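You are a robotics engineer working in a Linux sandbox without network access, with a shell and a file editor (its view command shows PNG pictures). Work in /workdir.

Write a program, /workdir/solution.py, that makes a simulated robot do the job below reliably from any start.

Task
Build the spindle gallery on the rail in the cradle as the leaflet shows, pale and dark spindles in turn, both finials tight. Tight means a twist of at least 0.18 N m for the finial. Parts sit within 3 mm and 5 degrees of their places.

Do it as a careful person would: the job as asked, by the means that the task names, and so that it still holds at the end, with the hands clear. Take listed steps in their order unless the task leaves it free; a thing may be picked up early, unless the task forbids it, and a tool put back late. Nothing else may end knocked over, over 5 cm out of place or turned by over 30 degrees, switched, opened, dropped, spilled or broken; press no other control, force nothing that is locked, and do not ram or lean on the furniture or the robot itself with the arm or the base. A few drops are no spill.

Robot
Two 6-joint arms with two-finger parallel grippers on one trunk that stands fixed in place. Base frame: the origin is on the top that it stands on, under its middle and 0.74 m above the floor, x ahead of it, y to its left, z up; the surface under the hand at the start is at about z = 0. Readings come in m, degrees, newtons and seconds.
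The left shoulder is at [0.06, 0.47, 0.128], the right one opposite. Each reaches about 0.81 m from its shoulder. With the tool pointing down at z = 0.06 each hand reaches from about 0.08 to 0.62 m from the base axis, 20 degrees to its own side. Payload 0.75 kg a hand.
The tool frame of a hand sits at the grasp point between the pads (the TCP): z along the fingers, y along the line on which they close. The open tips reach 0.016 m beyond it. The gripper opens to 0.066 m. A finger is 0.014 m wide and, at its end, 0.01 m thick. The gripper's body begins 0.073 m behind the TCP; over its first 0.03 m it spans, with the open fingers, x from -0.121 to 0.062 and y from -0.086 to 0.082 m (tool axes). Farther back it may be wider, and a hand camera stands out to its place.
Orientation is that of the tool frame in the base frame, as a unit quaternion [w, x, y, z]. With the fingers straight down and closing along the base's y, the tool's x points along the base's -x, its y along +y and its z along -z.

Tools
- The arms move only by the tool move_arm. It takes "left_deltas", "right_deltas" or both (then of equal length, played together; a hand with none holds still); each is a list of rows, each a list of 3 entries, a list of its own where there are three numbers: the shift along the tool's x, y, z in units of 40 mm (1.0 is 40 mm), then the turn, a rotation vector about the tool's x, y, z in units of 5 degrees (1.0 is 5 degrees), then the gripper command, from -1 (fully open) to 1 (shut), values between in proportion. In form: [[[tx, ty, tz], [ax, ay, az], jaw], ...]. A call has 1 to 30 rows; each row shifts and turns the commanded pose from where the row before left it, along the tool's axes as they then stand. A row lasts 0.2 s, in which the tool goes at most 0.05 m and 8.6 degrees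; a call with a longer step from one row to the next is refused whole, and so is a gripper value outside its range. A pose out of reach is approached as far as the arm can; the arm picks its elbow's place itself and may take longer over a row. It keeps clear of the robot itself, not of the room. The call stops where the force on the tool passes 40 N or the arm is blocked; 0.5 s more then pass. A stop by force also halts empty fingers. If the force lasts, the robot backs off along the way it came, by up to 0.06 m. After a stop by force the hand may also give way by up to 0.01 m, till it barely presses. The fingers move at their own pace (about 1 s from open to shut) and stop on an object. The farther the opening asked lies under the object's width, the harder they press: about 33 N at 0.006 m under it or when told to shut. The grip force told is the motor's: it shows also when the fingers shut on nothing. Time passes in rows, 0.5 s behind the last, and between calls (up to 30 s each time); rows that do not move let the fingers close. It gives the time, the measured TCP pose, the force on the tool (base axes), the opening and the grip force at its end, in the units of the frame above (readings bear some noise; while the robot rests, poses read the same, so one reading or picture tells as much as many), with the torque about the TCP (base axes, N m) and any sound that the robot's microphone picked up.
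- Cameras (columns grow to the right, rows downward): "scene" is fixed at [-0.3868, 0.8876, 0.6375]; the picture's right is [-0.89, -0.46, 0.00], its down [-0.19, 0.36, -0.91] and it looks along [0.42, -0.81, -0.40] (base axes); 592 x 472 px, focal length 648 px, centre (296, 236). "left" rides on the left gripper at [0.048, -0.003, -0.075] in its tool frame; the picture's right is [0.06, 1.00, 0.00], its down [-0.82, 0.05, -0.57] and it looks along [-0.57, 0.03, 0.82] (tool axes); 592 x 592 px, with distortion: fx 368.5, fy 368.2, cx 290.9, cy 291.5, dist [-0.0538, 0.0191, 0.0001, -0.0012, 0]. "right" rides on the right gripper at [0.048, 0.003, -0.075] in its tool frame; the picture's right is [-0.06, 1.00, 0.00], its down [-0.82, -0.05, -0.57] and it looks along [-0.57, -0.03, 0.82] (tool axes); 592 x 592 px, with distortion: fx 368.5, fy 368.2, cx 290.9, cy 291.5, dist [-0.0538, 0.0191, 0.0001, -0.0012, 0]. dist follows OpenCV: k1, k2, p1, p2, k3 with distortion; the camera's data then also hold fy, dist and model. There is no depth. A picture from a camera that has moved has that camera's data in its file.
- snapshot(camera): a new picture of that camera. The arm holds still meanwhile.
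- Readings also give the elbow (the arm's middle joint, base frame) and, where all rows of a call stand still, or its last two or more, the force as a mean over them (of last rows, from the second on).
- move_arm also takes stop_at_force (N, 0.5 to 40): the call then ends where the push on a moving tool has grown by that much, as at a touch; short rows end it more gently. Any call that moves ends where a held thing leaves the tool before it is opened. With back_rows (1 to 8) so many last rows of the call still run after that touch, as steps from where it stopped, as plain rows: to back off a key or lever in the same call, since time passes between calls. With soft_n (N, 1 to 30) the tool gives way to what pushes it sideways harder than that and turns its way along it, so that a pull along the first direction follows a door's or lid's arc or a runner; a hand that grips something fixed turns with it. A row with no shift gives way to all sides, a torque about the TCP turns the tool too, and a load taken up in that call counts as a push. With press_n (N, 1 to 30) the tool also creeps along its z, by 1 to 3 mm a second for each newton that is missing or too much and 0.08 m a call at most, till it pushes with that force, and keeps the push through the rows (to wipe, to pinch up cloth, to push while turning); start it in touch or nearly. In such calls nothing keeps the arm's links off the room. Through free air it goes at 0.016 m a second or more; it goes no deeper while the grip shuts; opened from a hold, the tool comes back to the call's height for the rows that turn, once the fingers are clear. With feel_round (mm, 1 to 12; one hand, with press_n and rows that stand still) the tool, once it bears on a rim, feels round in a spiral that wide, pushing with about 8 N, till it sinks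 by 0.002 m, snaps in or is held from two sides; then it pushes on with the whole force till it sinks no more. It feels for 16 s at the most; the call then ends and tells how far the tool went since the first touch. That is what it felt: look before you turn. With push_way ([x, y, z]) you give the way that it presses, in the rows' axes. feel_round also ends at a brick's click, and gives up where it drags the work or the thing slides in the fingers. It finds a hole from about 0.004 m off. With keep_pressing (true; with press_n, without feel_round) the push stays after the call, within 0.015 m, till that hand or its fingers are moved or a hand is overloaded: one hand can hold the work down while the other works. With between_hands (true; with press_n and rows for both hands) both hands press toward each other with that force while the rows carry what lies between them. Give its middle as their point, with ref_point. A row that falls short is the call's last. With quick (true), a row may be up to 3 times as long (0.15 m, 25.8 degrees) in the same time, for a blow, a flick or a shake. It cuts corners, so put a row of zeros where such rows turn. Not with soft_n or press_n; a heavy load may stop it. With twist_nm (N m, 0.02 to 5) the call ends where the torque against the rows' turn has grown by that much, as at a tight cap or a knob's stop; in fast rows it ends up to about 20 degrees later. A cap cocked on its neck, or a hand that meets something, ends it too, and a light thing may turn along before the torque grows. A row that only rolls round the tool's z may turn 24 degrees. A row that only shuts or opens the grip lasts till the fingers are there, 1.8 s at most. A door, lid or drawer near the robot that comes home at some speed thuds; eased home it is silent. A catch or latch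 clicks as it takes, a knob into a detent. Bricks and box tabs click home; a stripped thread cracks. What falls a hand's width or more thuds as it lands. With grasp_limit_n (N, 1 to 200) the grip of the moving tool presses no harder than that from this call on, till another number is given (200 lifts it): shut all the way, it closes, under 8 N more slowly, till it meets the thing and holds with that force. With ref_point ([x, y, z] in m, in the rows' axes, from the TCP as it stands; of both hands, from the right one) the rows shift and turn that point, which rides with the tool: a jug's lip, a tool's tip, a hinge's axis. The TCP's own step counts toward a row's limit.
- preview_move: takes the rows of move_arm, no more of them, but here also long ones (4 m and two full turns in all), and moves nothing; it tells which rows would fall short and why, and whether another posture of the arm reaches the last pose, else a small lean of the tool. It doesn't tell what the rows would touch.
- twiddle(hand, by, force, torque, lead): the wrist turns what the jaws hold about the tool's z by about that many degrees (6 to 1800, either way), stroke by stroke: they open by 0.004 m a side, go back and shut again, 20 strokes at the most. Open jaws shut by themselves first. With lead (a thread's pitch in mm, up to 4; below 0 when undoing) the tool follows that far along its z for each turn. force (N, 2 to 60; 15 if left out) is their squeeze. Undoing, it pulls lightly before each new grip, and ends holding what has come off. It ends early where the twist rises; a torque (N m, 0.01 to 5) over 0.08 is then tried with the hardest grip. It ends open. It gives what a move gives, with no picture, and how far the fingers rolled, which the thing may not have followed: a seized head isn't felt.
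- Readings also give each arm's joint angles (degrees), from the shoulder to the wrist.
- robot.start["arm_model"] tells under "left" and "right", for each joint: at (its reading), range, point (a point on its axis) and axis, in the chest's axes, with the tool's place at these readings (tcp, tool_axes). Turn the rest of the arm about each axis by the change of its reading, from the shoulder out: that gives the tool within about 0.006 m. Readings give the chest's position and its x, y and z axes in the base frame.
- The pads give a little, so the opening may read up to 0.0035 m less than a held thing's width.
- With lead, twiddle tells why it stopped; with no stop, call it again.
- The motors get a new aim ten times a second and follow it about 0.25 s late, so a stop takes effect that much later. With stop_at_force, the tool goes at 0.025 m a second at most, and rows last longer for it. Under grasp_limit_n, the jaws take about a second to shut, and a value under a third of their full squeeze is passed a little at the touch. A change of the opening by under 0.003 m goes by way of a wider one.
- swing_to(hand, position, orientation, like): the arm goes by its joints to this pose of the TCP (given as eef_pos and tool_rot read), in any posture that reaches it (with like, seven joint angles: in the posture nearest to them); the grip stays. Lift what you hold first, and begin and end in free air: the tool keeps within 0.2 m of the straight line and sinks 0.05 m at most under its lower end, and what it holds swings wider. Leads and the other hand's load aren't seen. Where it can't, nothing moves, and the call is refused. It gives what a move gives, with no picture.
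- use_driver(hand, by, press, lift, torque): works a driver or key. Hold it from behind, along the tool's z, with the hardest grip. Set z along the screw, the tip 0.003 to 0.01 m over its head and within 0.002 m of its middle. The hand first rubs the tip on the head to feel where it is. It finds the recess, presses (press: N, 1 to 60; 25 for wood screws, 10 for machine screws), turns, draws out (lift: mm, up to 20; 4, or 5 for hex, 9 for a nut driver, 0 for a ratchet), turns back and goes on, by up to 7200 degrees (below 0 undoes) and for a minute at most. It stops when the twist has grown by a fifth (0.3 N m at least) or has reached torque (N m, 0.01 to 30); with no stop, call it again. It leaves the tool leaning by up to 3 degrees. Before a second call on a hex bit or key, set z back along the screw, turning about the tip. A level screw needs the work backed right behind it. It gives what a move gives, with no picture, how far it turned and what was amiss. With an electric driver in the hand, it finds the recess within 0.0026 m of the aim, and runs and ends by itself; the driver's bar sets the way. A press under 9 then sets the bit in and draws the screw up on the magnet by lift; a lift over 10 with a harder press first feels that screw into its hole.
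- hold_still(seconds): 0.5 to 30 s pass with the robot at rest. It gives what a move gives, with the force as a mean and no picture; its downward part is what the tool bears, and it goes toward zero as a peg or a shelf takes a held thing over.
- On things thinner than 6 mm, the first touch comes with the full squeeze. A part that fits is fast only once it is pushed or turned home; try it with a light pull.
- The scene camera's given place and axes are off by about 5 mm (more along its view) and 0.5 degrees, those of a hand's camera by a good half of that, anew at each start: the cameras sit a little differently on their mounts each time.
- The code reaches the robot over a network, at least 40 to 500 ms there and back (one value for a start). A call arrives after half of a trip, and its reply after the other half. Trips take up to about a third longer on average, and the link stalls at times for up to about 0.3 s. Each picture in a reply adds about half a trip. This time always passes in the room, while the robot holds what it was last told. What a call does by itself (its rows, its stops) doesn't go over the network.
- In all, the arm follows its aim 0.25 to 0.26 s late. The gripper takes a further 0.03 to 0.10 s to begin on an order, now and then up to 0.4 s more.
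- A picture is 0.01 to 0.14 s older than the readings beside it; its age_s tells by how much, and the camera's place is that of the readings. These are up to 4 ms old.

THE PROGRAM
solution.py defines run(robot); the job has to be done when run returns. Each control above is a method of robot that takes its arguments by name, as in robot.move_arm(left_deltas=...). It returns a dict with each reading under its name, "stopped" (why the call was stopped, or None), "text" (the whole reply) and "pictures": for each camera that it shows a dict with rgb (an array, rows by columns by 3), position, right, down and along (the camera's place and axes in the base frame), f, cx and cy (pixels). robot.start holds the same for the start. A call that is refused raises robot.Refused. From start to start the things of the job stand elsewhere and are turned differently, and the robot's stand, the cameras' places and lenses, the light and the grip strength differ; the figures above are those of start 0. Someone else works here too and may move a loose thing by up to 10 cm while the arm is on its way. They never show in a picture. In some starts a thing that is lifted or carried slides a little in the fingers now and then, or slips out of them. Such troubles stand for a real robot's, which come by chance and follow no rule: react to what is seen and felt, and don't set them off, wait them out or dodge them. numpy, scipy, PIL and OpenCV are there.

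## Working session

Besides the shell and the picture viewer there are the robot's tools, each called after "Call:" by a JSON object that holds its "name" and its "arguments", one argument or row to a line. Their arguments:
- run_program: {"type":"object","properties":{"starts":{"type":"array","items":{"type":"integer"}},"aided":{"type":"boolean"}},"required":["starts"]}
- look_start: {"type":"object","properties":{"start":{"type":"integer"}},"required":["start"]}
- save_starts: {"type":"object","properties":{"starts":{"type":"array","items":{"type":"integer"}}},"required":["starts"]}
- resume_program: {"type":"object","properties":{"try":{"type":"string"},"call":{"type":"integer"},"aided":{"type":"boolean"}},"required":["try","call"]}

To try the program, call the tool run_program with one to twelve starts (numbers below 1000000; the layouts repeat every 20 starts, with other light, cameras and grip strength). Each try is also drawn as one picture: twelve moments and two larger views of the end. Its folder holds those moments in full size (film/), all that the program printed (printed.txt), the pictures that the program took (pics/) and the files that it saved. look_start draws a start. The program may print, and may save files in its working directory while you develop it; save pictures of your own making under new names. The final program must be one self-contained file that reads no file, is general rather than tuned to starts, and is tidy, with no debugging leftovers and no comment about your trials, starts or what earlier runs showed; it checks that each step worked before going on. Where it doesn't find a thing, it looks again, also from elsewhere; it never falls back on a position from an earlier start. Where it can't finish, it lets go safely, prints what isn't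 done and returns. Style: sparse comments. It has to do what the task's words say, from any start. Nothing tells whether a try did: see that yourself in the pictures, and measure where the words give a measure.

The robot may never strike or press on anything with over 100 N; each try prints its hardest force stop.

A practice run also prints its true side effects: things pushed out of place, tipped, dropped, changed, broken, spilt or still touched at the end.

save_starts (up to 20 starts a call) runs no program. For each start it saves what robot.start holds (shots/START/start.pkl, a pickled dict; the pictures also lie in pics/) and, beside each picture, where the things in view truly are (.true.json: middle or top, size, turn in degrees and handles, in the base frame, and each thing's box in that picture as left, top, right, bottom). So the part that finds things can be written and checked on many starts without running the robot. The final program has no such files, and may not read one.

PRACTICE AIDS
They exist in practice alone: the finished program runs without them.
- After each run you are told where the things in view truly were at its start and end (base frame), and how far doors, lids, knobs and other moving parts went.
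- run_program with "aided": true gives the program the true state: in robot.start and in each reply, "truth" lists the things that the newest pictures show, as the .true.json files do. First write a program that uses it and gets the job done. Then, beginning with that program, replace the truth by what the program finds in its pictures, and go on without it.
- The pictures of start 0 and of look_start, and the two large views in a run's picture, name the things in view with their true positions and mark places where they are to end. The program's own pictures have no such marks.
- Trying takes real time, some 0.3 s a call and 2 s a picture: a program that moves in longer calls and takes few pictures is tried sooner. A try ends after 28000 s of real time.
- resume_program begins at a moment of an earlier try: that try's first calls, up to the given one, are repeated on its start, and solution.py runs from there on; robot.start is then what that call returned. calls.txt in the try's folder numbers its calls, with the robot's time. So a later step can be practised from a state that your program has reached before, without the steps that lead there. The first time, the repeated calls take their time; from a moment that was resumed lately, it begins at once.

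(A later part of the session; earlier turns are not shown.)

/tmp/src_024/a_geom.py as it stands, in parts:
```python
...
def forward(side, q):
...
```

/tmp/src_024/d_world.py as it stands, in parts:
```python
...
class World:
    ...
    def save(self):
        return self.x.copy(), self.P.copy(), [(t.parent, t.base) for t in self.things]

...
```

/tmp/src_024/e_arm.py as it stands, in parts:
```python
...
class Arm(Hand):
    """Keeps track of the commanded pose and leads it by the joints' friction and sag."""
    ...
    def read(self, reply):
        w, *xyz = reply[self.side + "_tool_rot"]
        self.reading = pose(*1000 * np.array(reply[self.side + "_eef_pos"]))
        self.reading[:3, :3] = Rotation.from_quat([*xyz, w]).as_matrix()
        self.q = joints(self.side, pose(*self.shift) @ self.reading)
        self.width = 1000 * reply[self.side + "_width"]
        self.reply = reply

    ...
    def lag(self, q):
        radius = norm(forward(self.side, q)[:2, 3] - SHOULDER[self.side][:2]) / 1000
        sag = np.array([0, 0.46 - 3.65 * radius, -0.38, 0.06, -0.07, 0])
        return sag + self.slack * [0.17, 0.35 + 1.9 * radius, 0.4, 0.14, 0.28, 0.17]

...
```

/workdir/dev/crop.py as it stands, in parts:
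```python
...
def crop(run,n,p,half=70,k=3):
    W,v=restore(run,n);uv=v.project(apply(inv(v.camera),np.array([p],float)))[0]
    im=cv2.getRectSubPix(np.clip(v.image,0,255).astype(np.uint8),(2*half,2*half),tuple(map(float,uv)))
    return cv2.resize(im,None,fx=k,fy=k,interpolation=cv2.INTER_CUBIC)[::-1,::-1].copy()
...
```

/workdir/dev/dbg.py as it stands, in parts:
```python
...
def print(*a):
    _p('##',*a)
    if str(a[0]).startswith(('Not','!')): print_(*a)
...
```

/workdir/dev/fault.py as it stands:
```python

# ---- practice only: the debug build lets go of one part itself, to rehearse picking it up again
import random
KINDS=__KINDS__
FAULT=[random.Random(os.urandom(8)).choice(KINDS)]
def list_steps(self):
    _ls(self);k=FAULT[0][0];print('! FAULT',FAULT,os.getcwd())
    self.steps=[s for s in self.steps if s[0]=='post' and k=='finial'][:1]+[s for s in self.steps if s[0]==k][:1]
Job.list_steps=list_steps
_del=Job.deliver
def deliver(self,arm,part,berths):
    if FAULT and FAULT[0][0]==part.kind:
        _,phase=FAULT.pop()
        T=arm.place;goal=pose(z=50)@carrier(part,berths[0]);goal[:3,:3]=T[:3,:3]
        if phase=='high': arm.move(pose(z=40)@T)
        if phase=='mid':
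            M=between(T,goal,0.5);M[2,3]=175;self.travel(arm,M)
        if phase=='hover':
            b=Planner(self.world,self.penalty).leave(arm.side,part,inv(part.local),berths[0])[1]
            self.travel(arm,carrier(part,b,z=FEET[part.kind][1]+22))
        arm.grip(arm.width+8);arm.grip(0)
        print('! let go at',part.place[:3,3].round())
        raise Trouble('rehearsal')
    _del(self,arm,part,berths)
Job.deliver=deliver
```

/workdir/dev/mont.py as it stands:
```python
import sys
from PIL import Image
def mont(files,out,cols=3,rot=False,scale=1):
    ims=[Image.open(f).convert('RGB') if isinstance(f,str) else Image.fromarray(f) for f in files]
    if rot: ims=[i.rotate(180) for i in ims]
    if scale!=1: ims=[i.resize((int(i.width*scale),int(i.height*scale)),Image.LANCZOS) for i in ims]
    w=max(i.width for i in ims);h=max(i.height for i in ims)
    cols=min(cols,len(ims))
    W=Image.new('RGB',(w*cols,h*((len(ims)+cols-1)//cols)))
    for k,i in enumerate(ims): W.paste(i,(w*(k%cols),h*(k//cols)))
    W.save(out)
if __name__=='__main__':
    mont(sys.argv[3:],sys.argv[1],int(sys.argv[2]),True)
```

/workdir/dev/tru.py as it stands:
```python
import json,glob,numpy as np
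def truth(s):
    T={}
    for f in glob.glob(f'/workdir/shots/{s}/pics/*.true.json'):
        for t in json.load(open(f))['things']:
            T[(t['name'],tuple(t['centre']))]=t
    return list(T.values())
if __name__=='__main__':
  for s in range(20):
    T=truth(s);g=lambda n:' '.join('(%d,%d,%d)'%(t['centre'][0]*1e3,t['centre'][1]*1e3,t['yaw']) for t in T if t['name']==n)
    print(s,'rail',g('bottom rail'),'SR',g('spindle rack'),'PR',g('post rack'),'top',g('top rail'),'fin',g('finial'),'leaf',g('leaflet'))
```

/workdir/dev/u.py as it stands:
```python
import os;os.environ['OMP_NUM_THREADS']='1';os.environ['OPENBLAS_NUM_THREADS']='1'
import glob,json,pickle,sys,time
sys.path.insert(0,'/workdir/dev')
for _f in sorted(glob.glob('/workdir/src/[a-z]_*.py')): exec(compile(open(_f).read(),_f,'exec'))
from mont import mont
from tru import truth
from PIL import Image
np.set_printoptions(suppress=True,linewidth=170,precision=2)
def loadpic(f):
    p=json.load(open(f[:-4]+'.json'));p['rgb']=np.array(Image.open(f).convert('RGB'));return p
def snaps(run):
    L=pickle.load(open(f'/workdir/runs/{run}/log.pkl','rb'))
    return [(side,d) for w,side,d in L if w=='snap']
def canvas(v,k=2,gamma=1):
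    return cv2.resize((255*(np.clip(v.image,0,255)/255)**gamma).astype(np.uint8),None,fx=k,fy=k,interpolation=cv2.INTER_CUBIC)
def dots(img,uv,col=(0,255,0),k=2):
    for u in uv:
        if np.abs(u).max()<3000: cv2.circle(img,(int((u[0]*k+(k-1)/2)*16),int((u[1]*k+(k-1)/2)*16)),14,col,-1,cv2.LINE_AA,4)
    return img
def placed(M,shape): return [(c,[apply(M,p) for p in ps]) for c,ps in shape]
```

Call:
{"name": "run_program", "arguments": {
  "starts": [132,133,135,139]
}}

```text
start 132: the program ran to its end; ended at 937 s after 619 calls; force stops 0; side effects: none; picture: runs/026_start132/film.png
truly, at the start (base frame, m): top rail middle [0.143, -0.133, 0.008], turned -96.0 degrees; pale spindle middle [0.129, 0.277, 0.047], turned -61.0 degrees; dark spindle middle [0.164, 0.214, 0.047], turned -61.0 degrees; pale spindle middle [0.146, 0.245, 0.047], turned -61.0 degrees; dark spindle middle [0.181, 0.182, 0.047], turned -61.0 degrees; pale spindle middle [0.213, 0.241, 0.047], turned -61.0 degrees; dark spindle middle [0.178, 0.304, 0.047], turned -61.0 degrees; pale spindle middle [0.195, 0.272, 0.047], turned -61.0 degrees; corner post middle [0.211, -0.357, 0.054], turned -97.0 degrees; corner post middle [0.202, -0.427, 0.054], turned -97.0 degrees; finial middle [0.329, -0.442, 0.018], turned -61.0 degrees; finial middle [0.466, -0.286, 0.018], turned 124.0 degrees; leaflet middle [0.437, -0.03, 0.133], turned -84.0 degrees; bottom rail middle [0.24, -0.088, 0.018], turned -90.0 degrees; spindle rack middle [0.18, 0.243, 0.01], turned -61.0 degrees; post rack middle [0.206, -0.392, 0.01], turned -97.0 degrees
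truly, at the end (base frame, m): top rail middle [0.24, -0.088, 0.091], turned -90.0 degrees; pale spindle middle [0.24, -0.178, 0.055], turned -79.0 degrees; dark spindle middle [0.24, -0.088, 0.055], turned -91.0 degrees; pale spindle middle [0.24, -0.118, 0.055], turned -82.0 degrees; dark spindle middle [0.24, -0.028, 0.055], turned -91.0 degrees; pale spindle middle [0.24, 0.002, 0.055], turned -91.0 degrees; dark spindle middle [0.24, -0.148, 0.055], turned -91.0 degrees; pale spindle middle [0.24, -0.058, 0.055], turned -88.0 degrees; corner post middle [0.24, -0.216, 0.062], turned 0.0 degrees; corner post middle [0.24, 0.04, 0.062], turned -2.0 degrees; finial middle [0.24, 0.04, 0.117], turned -65.0 degrees; finial middle [0.466, -0.286, 0.018], turned 124.0 degrees; post rack middle [0.206, -0.392, 0.01], turned -97.0 degrees; spindle rack middle [0.184, 0.251, 0.01], turned -63.0 degrees
! tipped by 4.5 [-0.1  1.3  9.6]
! Trouble: the top rail does not go down
! tipped by 6.5 [0.4 4.4 9.2]
! Trouble: the top rail does not go down
! tipped by 4.5 [-0.6  1.7  9.2]
! Trouble: there is no way to bring the finial to its seat
! Trouble: there is no way to bring the finial to its seat
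! Trouble: there is no way to bring the finial to its seat
! Trouble: there is no way to bring the finial to its seat
! Trouble: there is no way to bring the finial to its seat
! Trouble: there is no way to bring the finial to its seat
! Trouble: there is no way to bring the finial to its seat
Not done: finial
real 1218 cpu 201 looks 204

start 133: the program ran to its end; ended at 1373 s after 871 calls; force stops 0; side effects: none; picture: runs/026_start133/film.png
truly, at the start (base frame, m): top rail middle [0.38, -0.009, 0.008], turned -90.0 degrees; pale spindle middle [0.129, 0.278, 0.047], turned -78.0 degrees; dark spindle middle [0.144, 0.208, 0.047], turned -78.0 degrees; pale spindle middle [0.137, 0.243, 0.047], turned -78.0 degrees; dark spindle middle [0.152, 0.173, 0.047], turned -78.0 degrees; pale spindle middle [0.199, 0.22, 0.047], turned -78.0 degrees; dark spindle middle [0.184, 0.29, 0.047], turned -78.0 degrees; pale spindle middle [0.192, 0.255, 0.047], turned -78.0 degrees; corner post middle [0.373, -0.292, 0.054], turned -108.0 degrees; corner post middle [0.352, -0.358, 0.054], turned -108.0 degrees; finial middle [0.097, -0.097, 0.018], turned -143.0 degrees; bottom rail middle [0.29, -0.038, 0.018], turned -90.0 degrees; leaflet middle [0.546, -0.014, 0.133], turned -85.0 degrees; spindle rack middle [0.168, 0.231, 0.01], turned -78.0 degrees; post rack middle [0.362, -0.325, 0.01], turned -108.0 degrees
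truly, at the end (base frame, m): top rail middle [0.29, -0.038, 0.091], turned -90.0 degrees; pale spindle middle [0.29, -0.127, 0.055], turned -101.0 degrees; dark spindle middle [0.29, 0.023, 0.055], turned -91.0 degrees; pale spindle middle [0.29, -0.067, 0.055], turned -78.0 degrees; dark spindle middle [0.29, -0.037, 0.055], turned -89.0 degrees; pale spindle middle [0.29, 0.052, 0.055], turned -146.0 degrees; dark spindle middle [0.29, -0.097, 0.055], turned -88.0 degrees; pale spindle middle [0.29, -0.007, 0.055], turned -45.0 degrees; corner post middle [0.29, -0.165, 0.062], turned -92.0 degrees; corner post middle [0.29, 0.091, 0.062], turned -2.0 degrees; finial middle [0.29, -0.165, 0.117], turned 13.0 degrees; finial middle [0.29, 0.091, 0.117], turned -174.0 degrees; post rack middle [0.362, -0.327, 0.01], turned -109.0 degrees; spindle rack middle [0.168, 0.238, 0.01], turned -78.0 degrees; guide disc middle [0.36, -0.768, 0.006], turned -90.0 degrees
! shifted 54 pale held 0.75 [-0.2  1.2  0.5  1.3 -0.4 -0. ]
! shifted 55 pale held 0.62 [ 0.4 -0.7 -0.9 -1.2  0.7  0. ]
! shifted 60 pale  0.96 [ 0.3  0.1 -0.8  0.6 -1.9  0. ]
! tipped by 6.5 [1.4 3.6 7.9]
! tipped by 5.5 [ 0.6 -1.3  3.8]
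! Trouble: the top rail does not go down
! tipped by 4.5 [-0.5 -1.5  4.2]
! Trouble: the top rail does not go down
! tipped by 5.5 [-0.1 -2.   3.7]
! Trouble: the top rail does not go down
! tipped by 6.5 [ 0.2 -2.1  4.2]
! Trouble: the top rail does not go down
! tipped by 4.5 [ 0.2 -1.7  3.5]
! Trouble: the top rail does not go down
! tipped by 4.5 [ 0.3 -0.9  3.9]
! Trouble: the top rail does not go down
! tipped by 4.5 [ 0.  -1.7  3.9]
! Trouble: the top rail does not go down
Not done: finial
real 1915 cpu 285 looks 271

start 135: the program ran to its end; ended at 917 s after 606 calls; force stops 0; side effects: none; picture: runs/026_start135/film.png
truly, at the start (base frame, m): top rail middle [0.129, -0.033, 0.008], turned -85.0 degrees; pale spindle middle [0.063, 0.29, 0.047], turned -56.0 degrees; dark spindle middle [0.103, 0.23, 0.047], turned -56.0 degrees; pale spindle middle [0.083, 0.26, 0.047], turned -56.0 degrees; dark spindle middle [0.123, 0.2, 0.047], turned -56.0 degrees; pale spindle middle [0.149, 0.261, 0.047], turned -56.0 degrees; dark spindle middle [0.109, 0.321, 0.047], turned -56.0 degrees; pale spindle middle [0.129, 0.291, 0.047], turned -56.0 degrees; corner post middle [0.19, -0.282, 0.054], turned -79.0 degrees; corner post middle [0.204, -0.351, 0.054], turned -79.0 degrees; finial middle [0.362, -0.04, 0.018], turned 172.0 degrees; finial middle [0.004, -0.304, 0.018], turned 172.0 degrees; bottom rail middle [0.24, -0.038, 0.018], turned -90.0 degrees; leaflet middle [0.506, 0.074, 0.133], turned -91.0 degrees; spindle rack middle [0.116, 0.261, 0.01], turned -56.0 degrees; post rack middle [0.197, -0.317, 0.01], turned -79.0 degrees
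truly, at the end (base frame, m): top rail middle [0.241, -0.037, 0.091], turned -90.0 degrees; pale spindle middle [0.24, -0.127, 0.055], turned -58.0 degrees; dark spindle middle [0.24, -0.097, 0.055], turned -79.0 degrees; pale spindle middle [0.24, -0.067, 0.055], turned -90.0 degrees; dark spindle middle [0.24, 0.023, 0.055], turned -75.0 degrees; pale spindle middle [0.24, 0.053, 0.055], turned -89.0 degrees; dark spindle middle [0.24, -0.037, 0.055], turned -76.0 degrees; pale spindle middle [0.24, -0.007, 0.055], turned -76.0 degrees; corner post middle [0.24, -0.165, 0.062], turned -2.0 degrees; corner post middle [0.24, 0.09, 0.062], turned -2.0 degrees; finial middle [0.24, 0.09, 0.117], turned 97.0 degrees; finial middle [0.24, -0.165, 0.117], turned 134.0 degrees; post rack middle [0.196, -0.318, 0.01], turned -79.0 degrees; spindle rack middle [0.114, 0.265, 0.01], turned -56.0 degrees; guide disc middle [0.31, -0.768, 0.006], turned -90.0 degrees
! Trouble: the finial is not where it was
! tipped by 4.5 [-0.4  2.7  7.7]
! tipped by 4.5 [-0.1 -2.   3.5]
real 1179 cpu 169 looks 194

start 139: the program ran to its end; ended at 1547 s after 884 calls; force stops 0; side effects: none; picture: runs/026_start139/film.png
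truly, at the start (base frame, m): top rail middle [0.426, 0.015, 0.008], turned -94.0 degrees; pale spindle middle [0.401, 0.374, 0.047], turned -94.0 degrees; dark spindle middle [0.396, 0.302, 0.047], turned -94.0 degrees; pale spindle middle [0.398, 0.338, 0.047], turned -94.0 degrees; dark spindle middle [0.393, 0.266, 0.047], turned -94.0 degrees; pale spindle middle [0.452, 0.298, 0.047], turned -94.0 degrees; dark spindle middle [0.457, 0.37, 0.047], turned -94.0 degrees; pale spindle middle [0.454, 0.334, 0.047], turned -94.0 degrees; corner post middle [0.331, -0.281, 0.054], turned -95.0 degrees; corner post middle [0.325, -0.351, 0.054], turned -95.0 degrees; finial middle [0.215, -0.114, 0.018], turned 122.0 degrees; finial middle [0.272, -0.145, 0.018], turned 3.0 degrees; bottom rail middle [0.34, 0.012, 0.018], turned -90.0 degrees; spindle rack middle [0.425, 0.318, 0.01], turned -94.0 degrees; leaflet middle [0.587, 0.0, 0.133], turned -86.0 degrees; post rack middle [0.328, -0.316, 0.01], turned -95.0 degrees
truly, at the end (base frame, m): top rail middle [0.34, 0.012, 0.091], turned -90.0 degrees; pale spindle middle [0.34, -0.078, 0.055], turned -105.0 degrees; dark spindle middle [0.34, 0.072, 0.055], turned -146.0 degrees; pale spindle middle [0.34, -0.018, 0.055], turned -77.0 degrees; dark spindle middle [0.34, 0.012, 0.055], turned -90.0 degrees; pale spindle middle [0.34, 0.102, 0.055], turned -171.0 degrees; dark spindle middle [0.34, -0.048, 0.055], turned -168.0 degrees; pale spindle middle [0.34, 0.042, 0.055], turned -58.0 degrees; corner post middle [0.34, 0.14, 0.062], turned 88.0 degrees; corner post middle [0.34, -0.116, 0.062], turned -2.0 degrees; finial middle [0.34, 0.14, 0.117], turned 56.0 degrees; finial middle [0.341, -0.116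, 0.117], turned 80.0 degrees; post rack middle [0.328, -0.316, 0.01], turned -95.0 degrees; spindle rack middle [0.423, 0.319, 0.01], turned -94.0 degrees; guide disc middle [0.41, -0.718, 0.006], turned -90.0 degrees; rubber drum middle [0.41, -0.818, 0.025], turned -90.0 degrees
! shifted 20 post  0.84 [ 0.4  0.  -0.3  0.1  0.7  0.1]
! shifted 45 pale held 0.83 [-0.3  0.   0.4  0.1  3.7 -0. ]
! retry pale [[9.0, 2.4, 10.3]]
! tipped by 4.5 [-0.9  1.3  7.7]
! shifted 180 finial  0.78 [-0.4  0.8 -0.8  0.5  0.2  0. ]
! shifted 184 finial  0.74 [-0.2  0.7 -0.5  0.4  0.2 -0. ]
! shifted 193 finial  0.71 [-0.3  0.4 -0.4  0.3 -0.   0. ]
! tipped by 5.5 [-0.8 -1.4  4.7]
! Trouble: the top rail does not go down
! tipped by 4.5 [-0.1 -0.9  4.1]
! Trouble: the top rail does not go down
! tipped by 4.5 [-0.2 -0.9  4.3]
! Trouble: the top rail does not go down
! tipped by 5.5 [-0.9 -1.1  4.2]
! Trouble: the top rail does not go down
! tipped by 4.5 [ 0.2 -1.4  5. ]
! Trouble: the top rail does not go down
! tipped by 6.5 [-0.1 -2.4  4.7]
! Trouble: the top rail does not go down
! tipped by 4.5 [-0.2 -0.7  4.7]
! Trouble: the top rail does not go down
Not done: finial
real 2057 cpu 275 looks 285
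```

```bash
cd /workdir; for s in 132 133 135 139; do echo $s; grep "felt\|tipped" runs/026_start$s/dbg.txt | head -9 | cut -c1-80 | tr '\n' ';'; echo; done; grep -A16 "confirm finial" runs/026_start133/dbg.txt | sed -n 19,36p | cut -c1-190; python - <<'EOF'
from PIL import Image
import glob
M=Image.new('RGB',(1500,1000));i=0
for s in (132,133,135,139):
    F=sorted(glob.glob(f'/workdir/runs/026_start{s}/sc_*'),key=lambda f:(f.split('sc_')[1][:3],'tba'.index(f.split('_')[-1][0])))
    F=F[3:6] if s==132 else F[:3]
    for f in F:
        M.paste(Image.open(f).convert('RGB').crop((130,160,400,295)).resize((500,250),Image.LANCZOS),(i%3*500,i//3*250));i+=1
M.save('/tmp/m.png')
EOF
```

```text
132
## ! tipped by 4.5 [-0.1  1.3  9.6];##   top rail felt at 60 2.2 [58.4  0.8];##   top rail felt at 60 2.2 [58.  -0.2];##   top rail felt at 60 2.5 [62.7 -0.5];## ! tipped by 6.5 [0.4 4.4 9.2];##   top rail felt at 60 2.0 [59.1  0.4];##   top rail felt at 60 2.1 [58.4 -0.8];##   top rail felt at 60 2.2 [63.4 -1.1];## ! tipped by 4.5 [-0.6  1.7  9.2];
133
## ! tipped by 6.5 [1.4 3.6 7.9];##   top rail felt at 40 -2.5 [44.1 -2.4];## ! tipped by 5.5 [ 0.6 -1.3  3.8];##   top rail felt at 0 2.9 [-1.  -1.3];##   top rail felt at 0 3.0 [-0.2  1.9];##   top rail felt at 0 2.9 [ 1.8 -1.1];## ! tipped by 4.5 [-0.5 -1.5  4.2];##   top rail felt at 0 3.1 [-0.5  0.4];##   top rail felt at 0 2.9 [1.1 0.1];
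135
## ! tipped by 4.5 [-0.4  2.7  7.7];##   top rail felt at 20 -2.5 [-22.3   3.3];## ! tipped by 4.5 [-0.1 -2.   3.5];##   top rail felt at 0 -0.3 [2.1 1. ];
139
## ! tipped by 4.5 [-0.9  1.3  7.7];##   top rail felt at 20 -1.8 [19.4  0.2];## ! tipped by 5.5 [-0.8 -1.4  4.7];##   top rail felt at 40 2.4 [-40.7   1.2];##   top rail felt at 40 2.6 [-37.3   1.3];##   top rail felt at 40 2.7 [-40.6  -0.3];## ! tipped by 4.5 [-0.1 -0.9  4.1];##   top rail felt at 40 2.7 [-41.2  -1.8];##   top rail felt at 40 2.4 [-39.   -0.1];
##   confirm finial 0.746268656716418 [-0.1  0.5 -7.2  0.2  0.1  0. ]
   send r 1  -> [ 288.4 -174.5  180.2] F [0.8, 2.2, -2.4] w 4.3 
   send r 7  -> [285.4 -43.3 160.6] F [1.3, 1.3, 2.6] w 4.3 
look 181 right t 817.8 at [284.3 -43.5 161.9] w 4.3
   fit 181 rail  0.74 [0.8  0.64] 970 step [-0.61  0.51 -0.35 -0.09  0.18 -0.13] sd [0.31 0.11 0.47 0.09 0.15 0.05]
   send r 5  -> [286.7 -42.1 125.8] F [-0.4, 1.3, 1.9] w 4.3 
   send r 13 {'stop_at_force': 14} -> [286.4 -43.5 119.6] F [-3.9, -6.1, -0.7] w 4.3 stopped in row 12 (right hand): the force on the tool changed by as much as was asked; the commanded pose
   press [ 1.9  1.4 -1.7] F [-1.5, -2.7, 4.0] None 
look 182 right t 826.2 at [288.1 -42.3 118. ] w 4.2
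   fit 182 rail  0.71 [0.72 0.61] 1054 step [-0.42  0.19 -1.08  0.18  0.06  0.03] sd [0.2  0.1  0.37 0.09 0.14 0.06]
##   top rail felt at 0 2.9 [-1.  -1.3]
   send r 2  -> [287.1 -42.5 142.4] F [0.0, 1.2, -3.6] w 4.3 
look 183 right t 828.7 at [286.9 -42.7 142.5] w 4.3
   fit 183 rail  0.72 [0.77 0.62] 1039 step [-0.28  0.57  0.14  0.07  0.03  0.05] sd [0.25 0.1  0.4  0.08 0.13 0.05]
   send r 2  -> [286.9 -41.4 127.3] F [1.0, 0.1, 2.9] w 4.3 
   send r 15 {'stop_at_force': 14} -> [285.5 -40.9 119. ] F [-1.9, -3.5, -1.5] w 4.3 stopped in row 12 (right hand): the force on the tool changed by as much as was asked; the commanded pose
   press [-0.4 -0.2 -0. ] F [-2.9, -4.8, 0.9] None 
--
```

View /tmp/m.png

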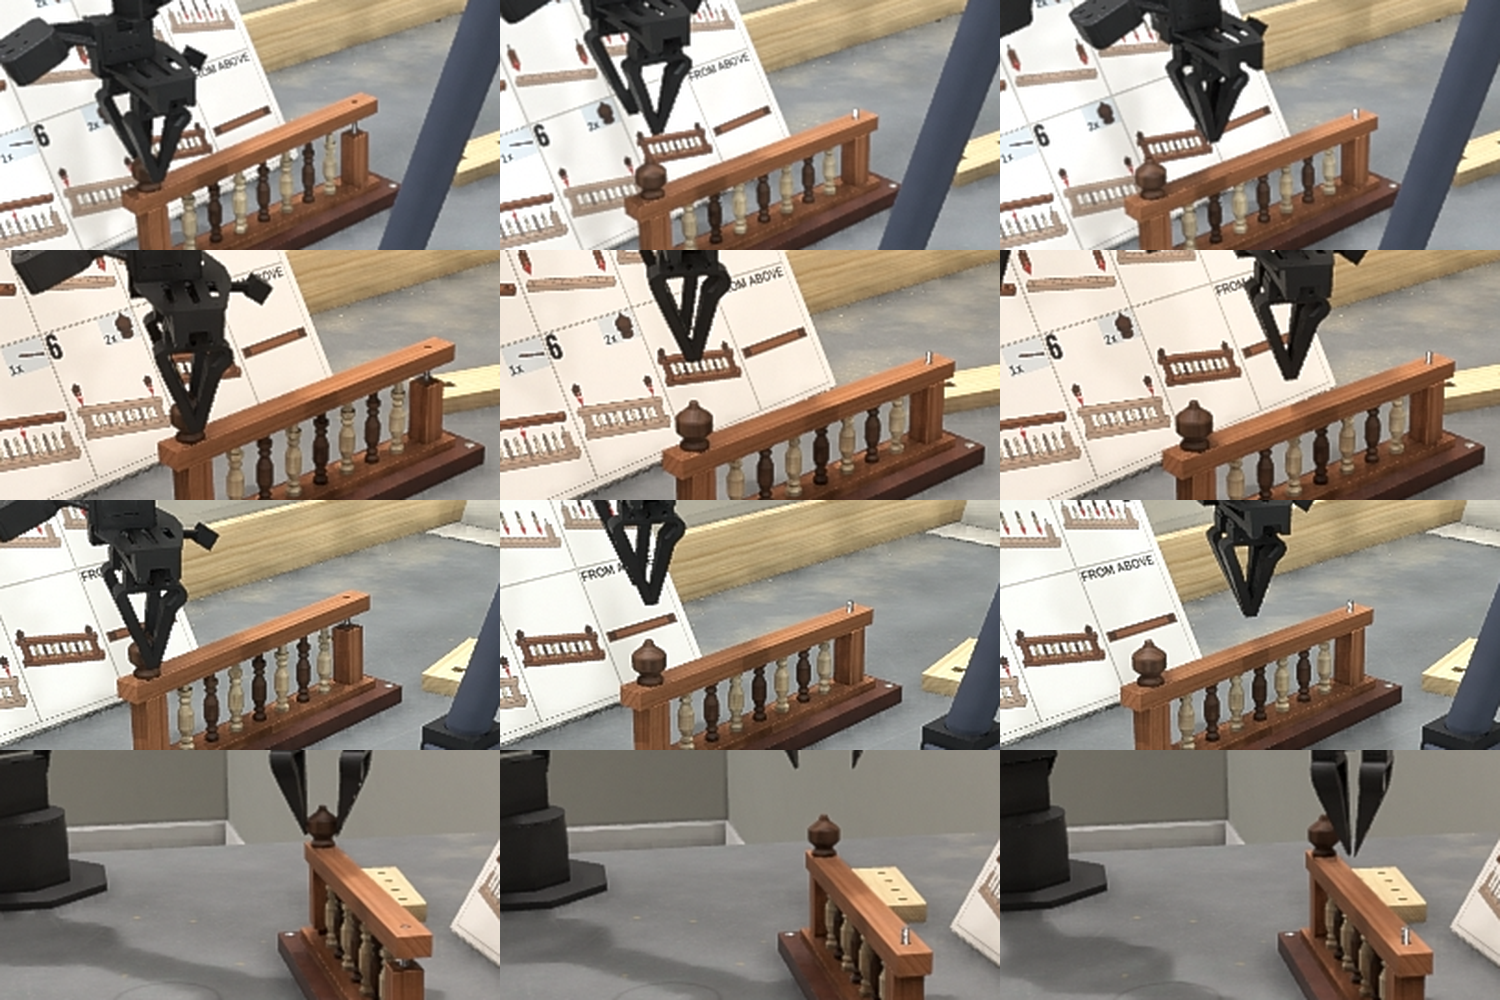

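```bash
cd /workdir; cat > dev/rs.py <<'EOF'
exec(open('/workdir/dev/u.py').read())
import ast,collections
class A: pass
out=collections.defaultdict(list)
for d in sorted(g for r in sys.argv[1:] for g in glob.glob(f'runs/{r}_*')):
    M=[m for m in map(ast.literal_eval,open(d+'/moves.txt')) if m[0]!='look'];k=0;ev=None
    for l in open(d+'/dbg.txt'):
        if l.startswith('   roll'):
            if 'torque grew' in l: ev='twist tight' if 'roll 49' in l else 'twist snug'+(' press' if 'press_n' in l else '')
            elif 'press_n' in l: ev='roll press'
        elif l.startswith('   press'): ev='press after '+str(ev)
        elif l.startswith('   send'):
            side,c0,q0,cs,n,q1,r,o,slack=M[k];k+=1
            isgrip=n==1 and np.allclose(c0,cs[-1],atol=2e-3)
            if not r: ev='force stop' + (' (in contact)' if 0 else '');continue
            if isgrip or o: continue
            a=A();a.side=side;a.slack=np.array(slack);q1=np.array(q1)
            want=np.array(cs[-1])-Arm.lag(a,q1);a.slack=np.zeros(6)
            F=lambda q:forward(side,q)[:3,3]
            e=F(q1)-F(want);sag=F(q1+Arm.lag(a,q1))-F(q1)
            up=F(q1)[2]>F(np.array(q0))[2]+8
            if up: out[ev].append((e[2],sag[2],norm(e[:2])))
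            ev=None
for k,v in out.items():
    v=np.array(v);print(k,len(v),'ez %.1f sd %.1f  sag %.1f  exy %.1f'%(v[:,0].mean(),v[:,0].std(),v[:,1].mean(),v[:,2].mean()), 'corr %.2f'%np.corrcoef(v[:,0],v[:,1])[0,1])
EOF
python dev/rs.py 022 024
```

```text
None 1628 ez 0.9 sd 2.7  sag 8.4  exy 1.3 corr 0.39
force stop 64 ez 11.3 sd 3.3  sag 14.0  exy 1.7 corr 0.95
roll press 48 ez 0.9 sd 2.6  sag 9.5  exy 1.3 corr 0.71
twist snug 46 ez 7.8 sd 2.8  sag 9.6  exy 1.3 corr 0.93
press after twist tight 46 ez 4.6 sd 2.2  sag 9.6  exy 0.8 corr 0.73
press after force stop 37 ez 4.1 sd 3.4  sag 13.5  exy 1.1 corr 0.63
press after None 3 ez 2.5 sd 0.9  sag 17.5  exy 0.8 corr 0.98
```

```bash
cd /workdir; ls; ls runs | tail -20; cat b.sh; cat f.sh; wc -l src/*
```

```text
b.sh
dev
f.sh
lay.py
pics
runs
shots
solution.py
src
start0
022_start129
022_start130
023_start1
024_start122
024_start132
024_start133
024_start134
024_start135
024_start136
024_start137
024_start138
024_start139
024_start140
024_start146
024_start151
025_start132
026_start132
026_start133
026_start135
026_start139
cd /workdir; cat src/[a-z]_*.py > solution.py; [ "$1" = final ] || cat dev/dbg.py >> solution.py; python -m pyflakes solution.py 2>/dev/null; python -c "import ast;ast.parse(open('solution.py').read())"; wc -l solution.py
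cd /workdir; sh b.sh; sed "s/__KINDS__/$1/" dev/fault.py >> solution.py; python -m pyflakes solution.py
   77 src/a_geom.py
   70 src/b_shapes.py
  202 src/c_view.py
  288 src/d_world.py
  171 src/e_arm.py
  199 src/f_plan.py
  577 src/g_job.py
 1584 total
```

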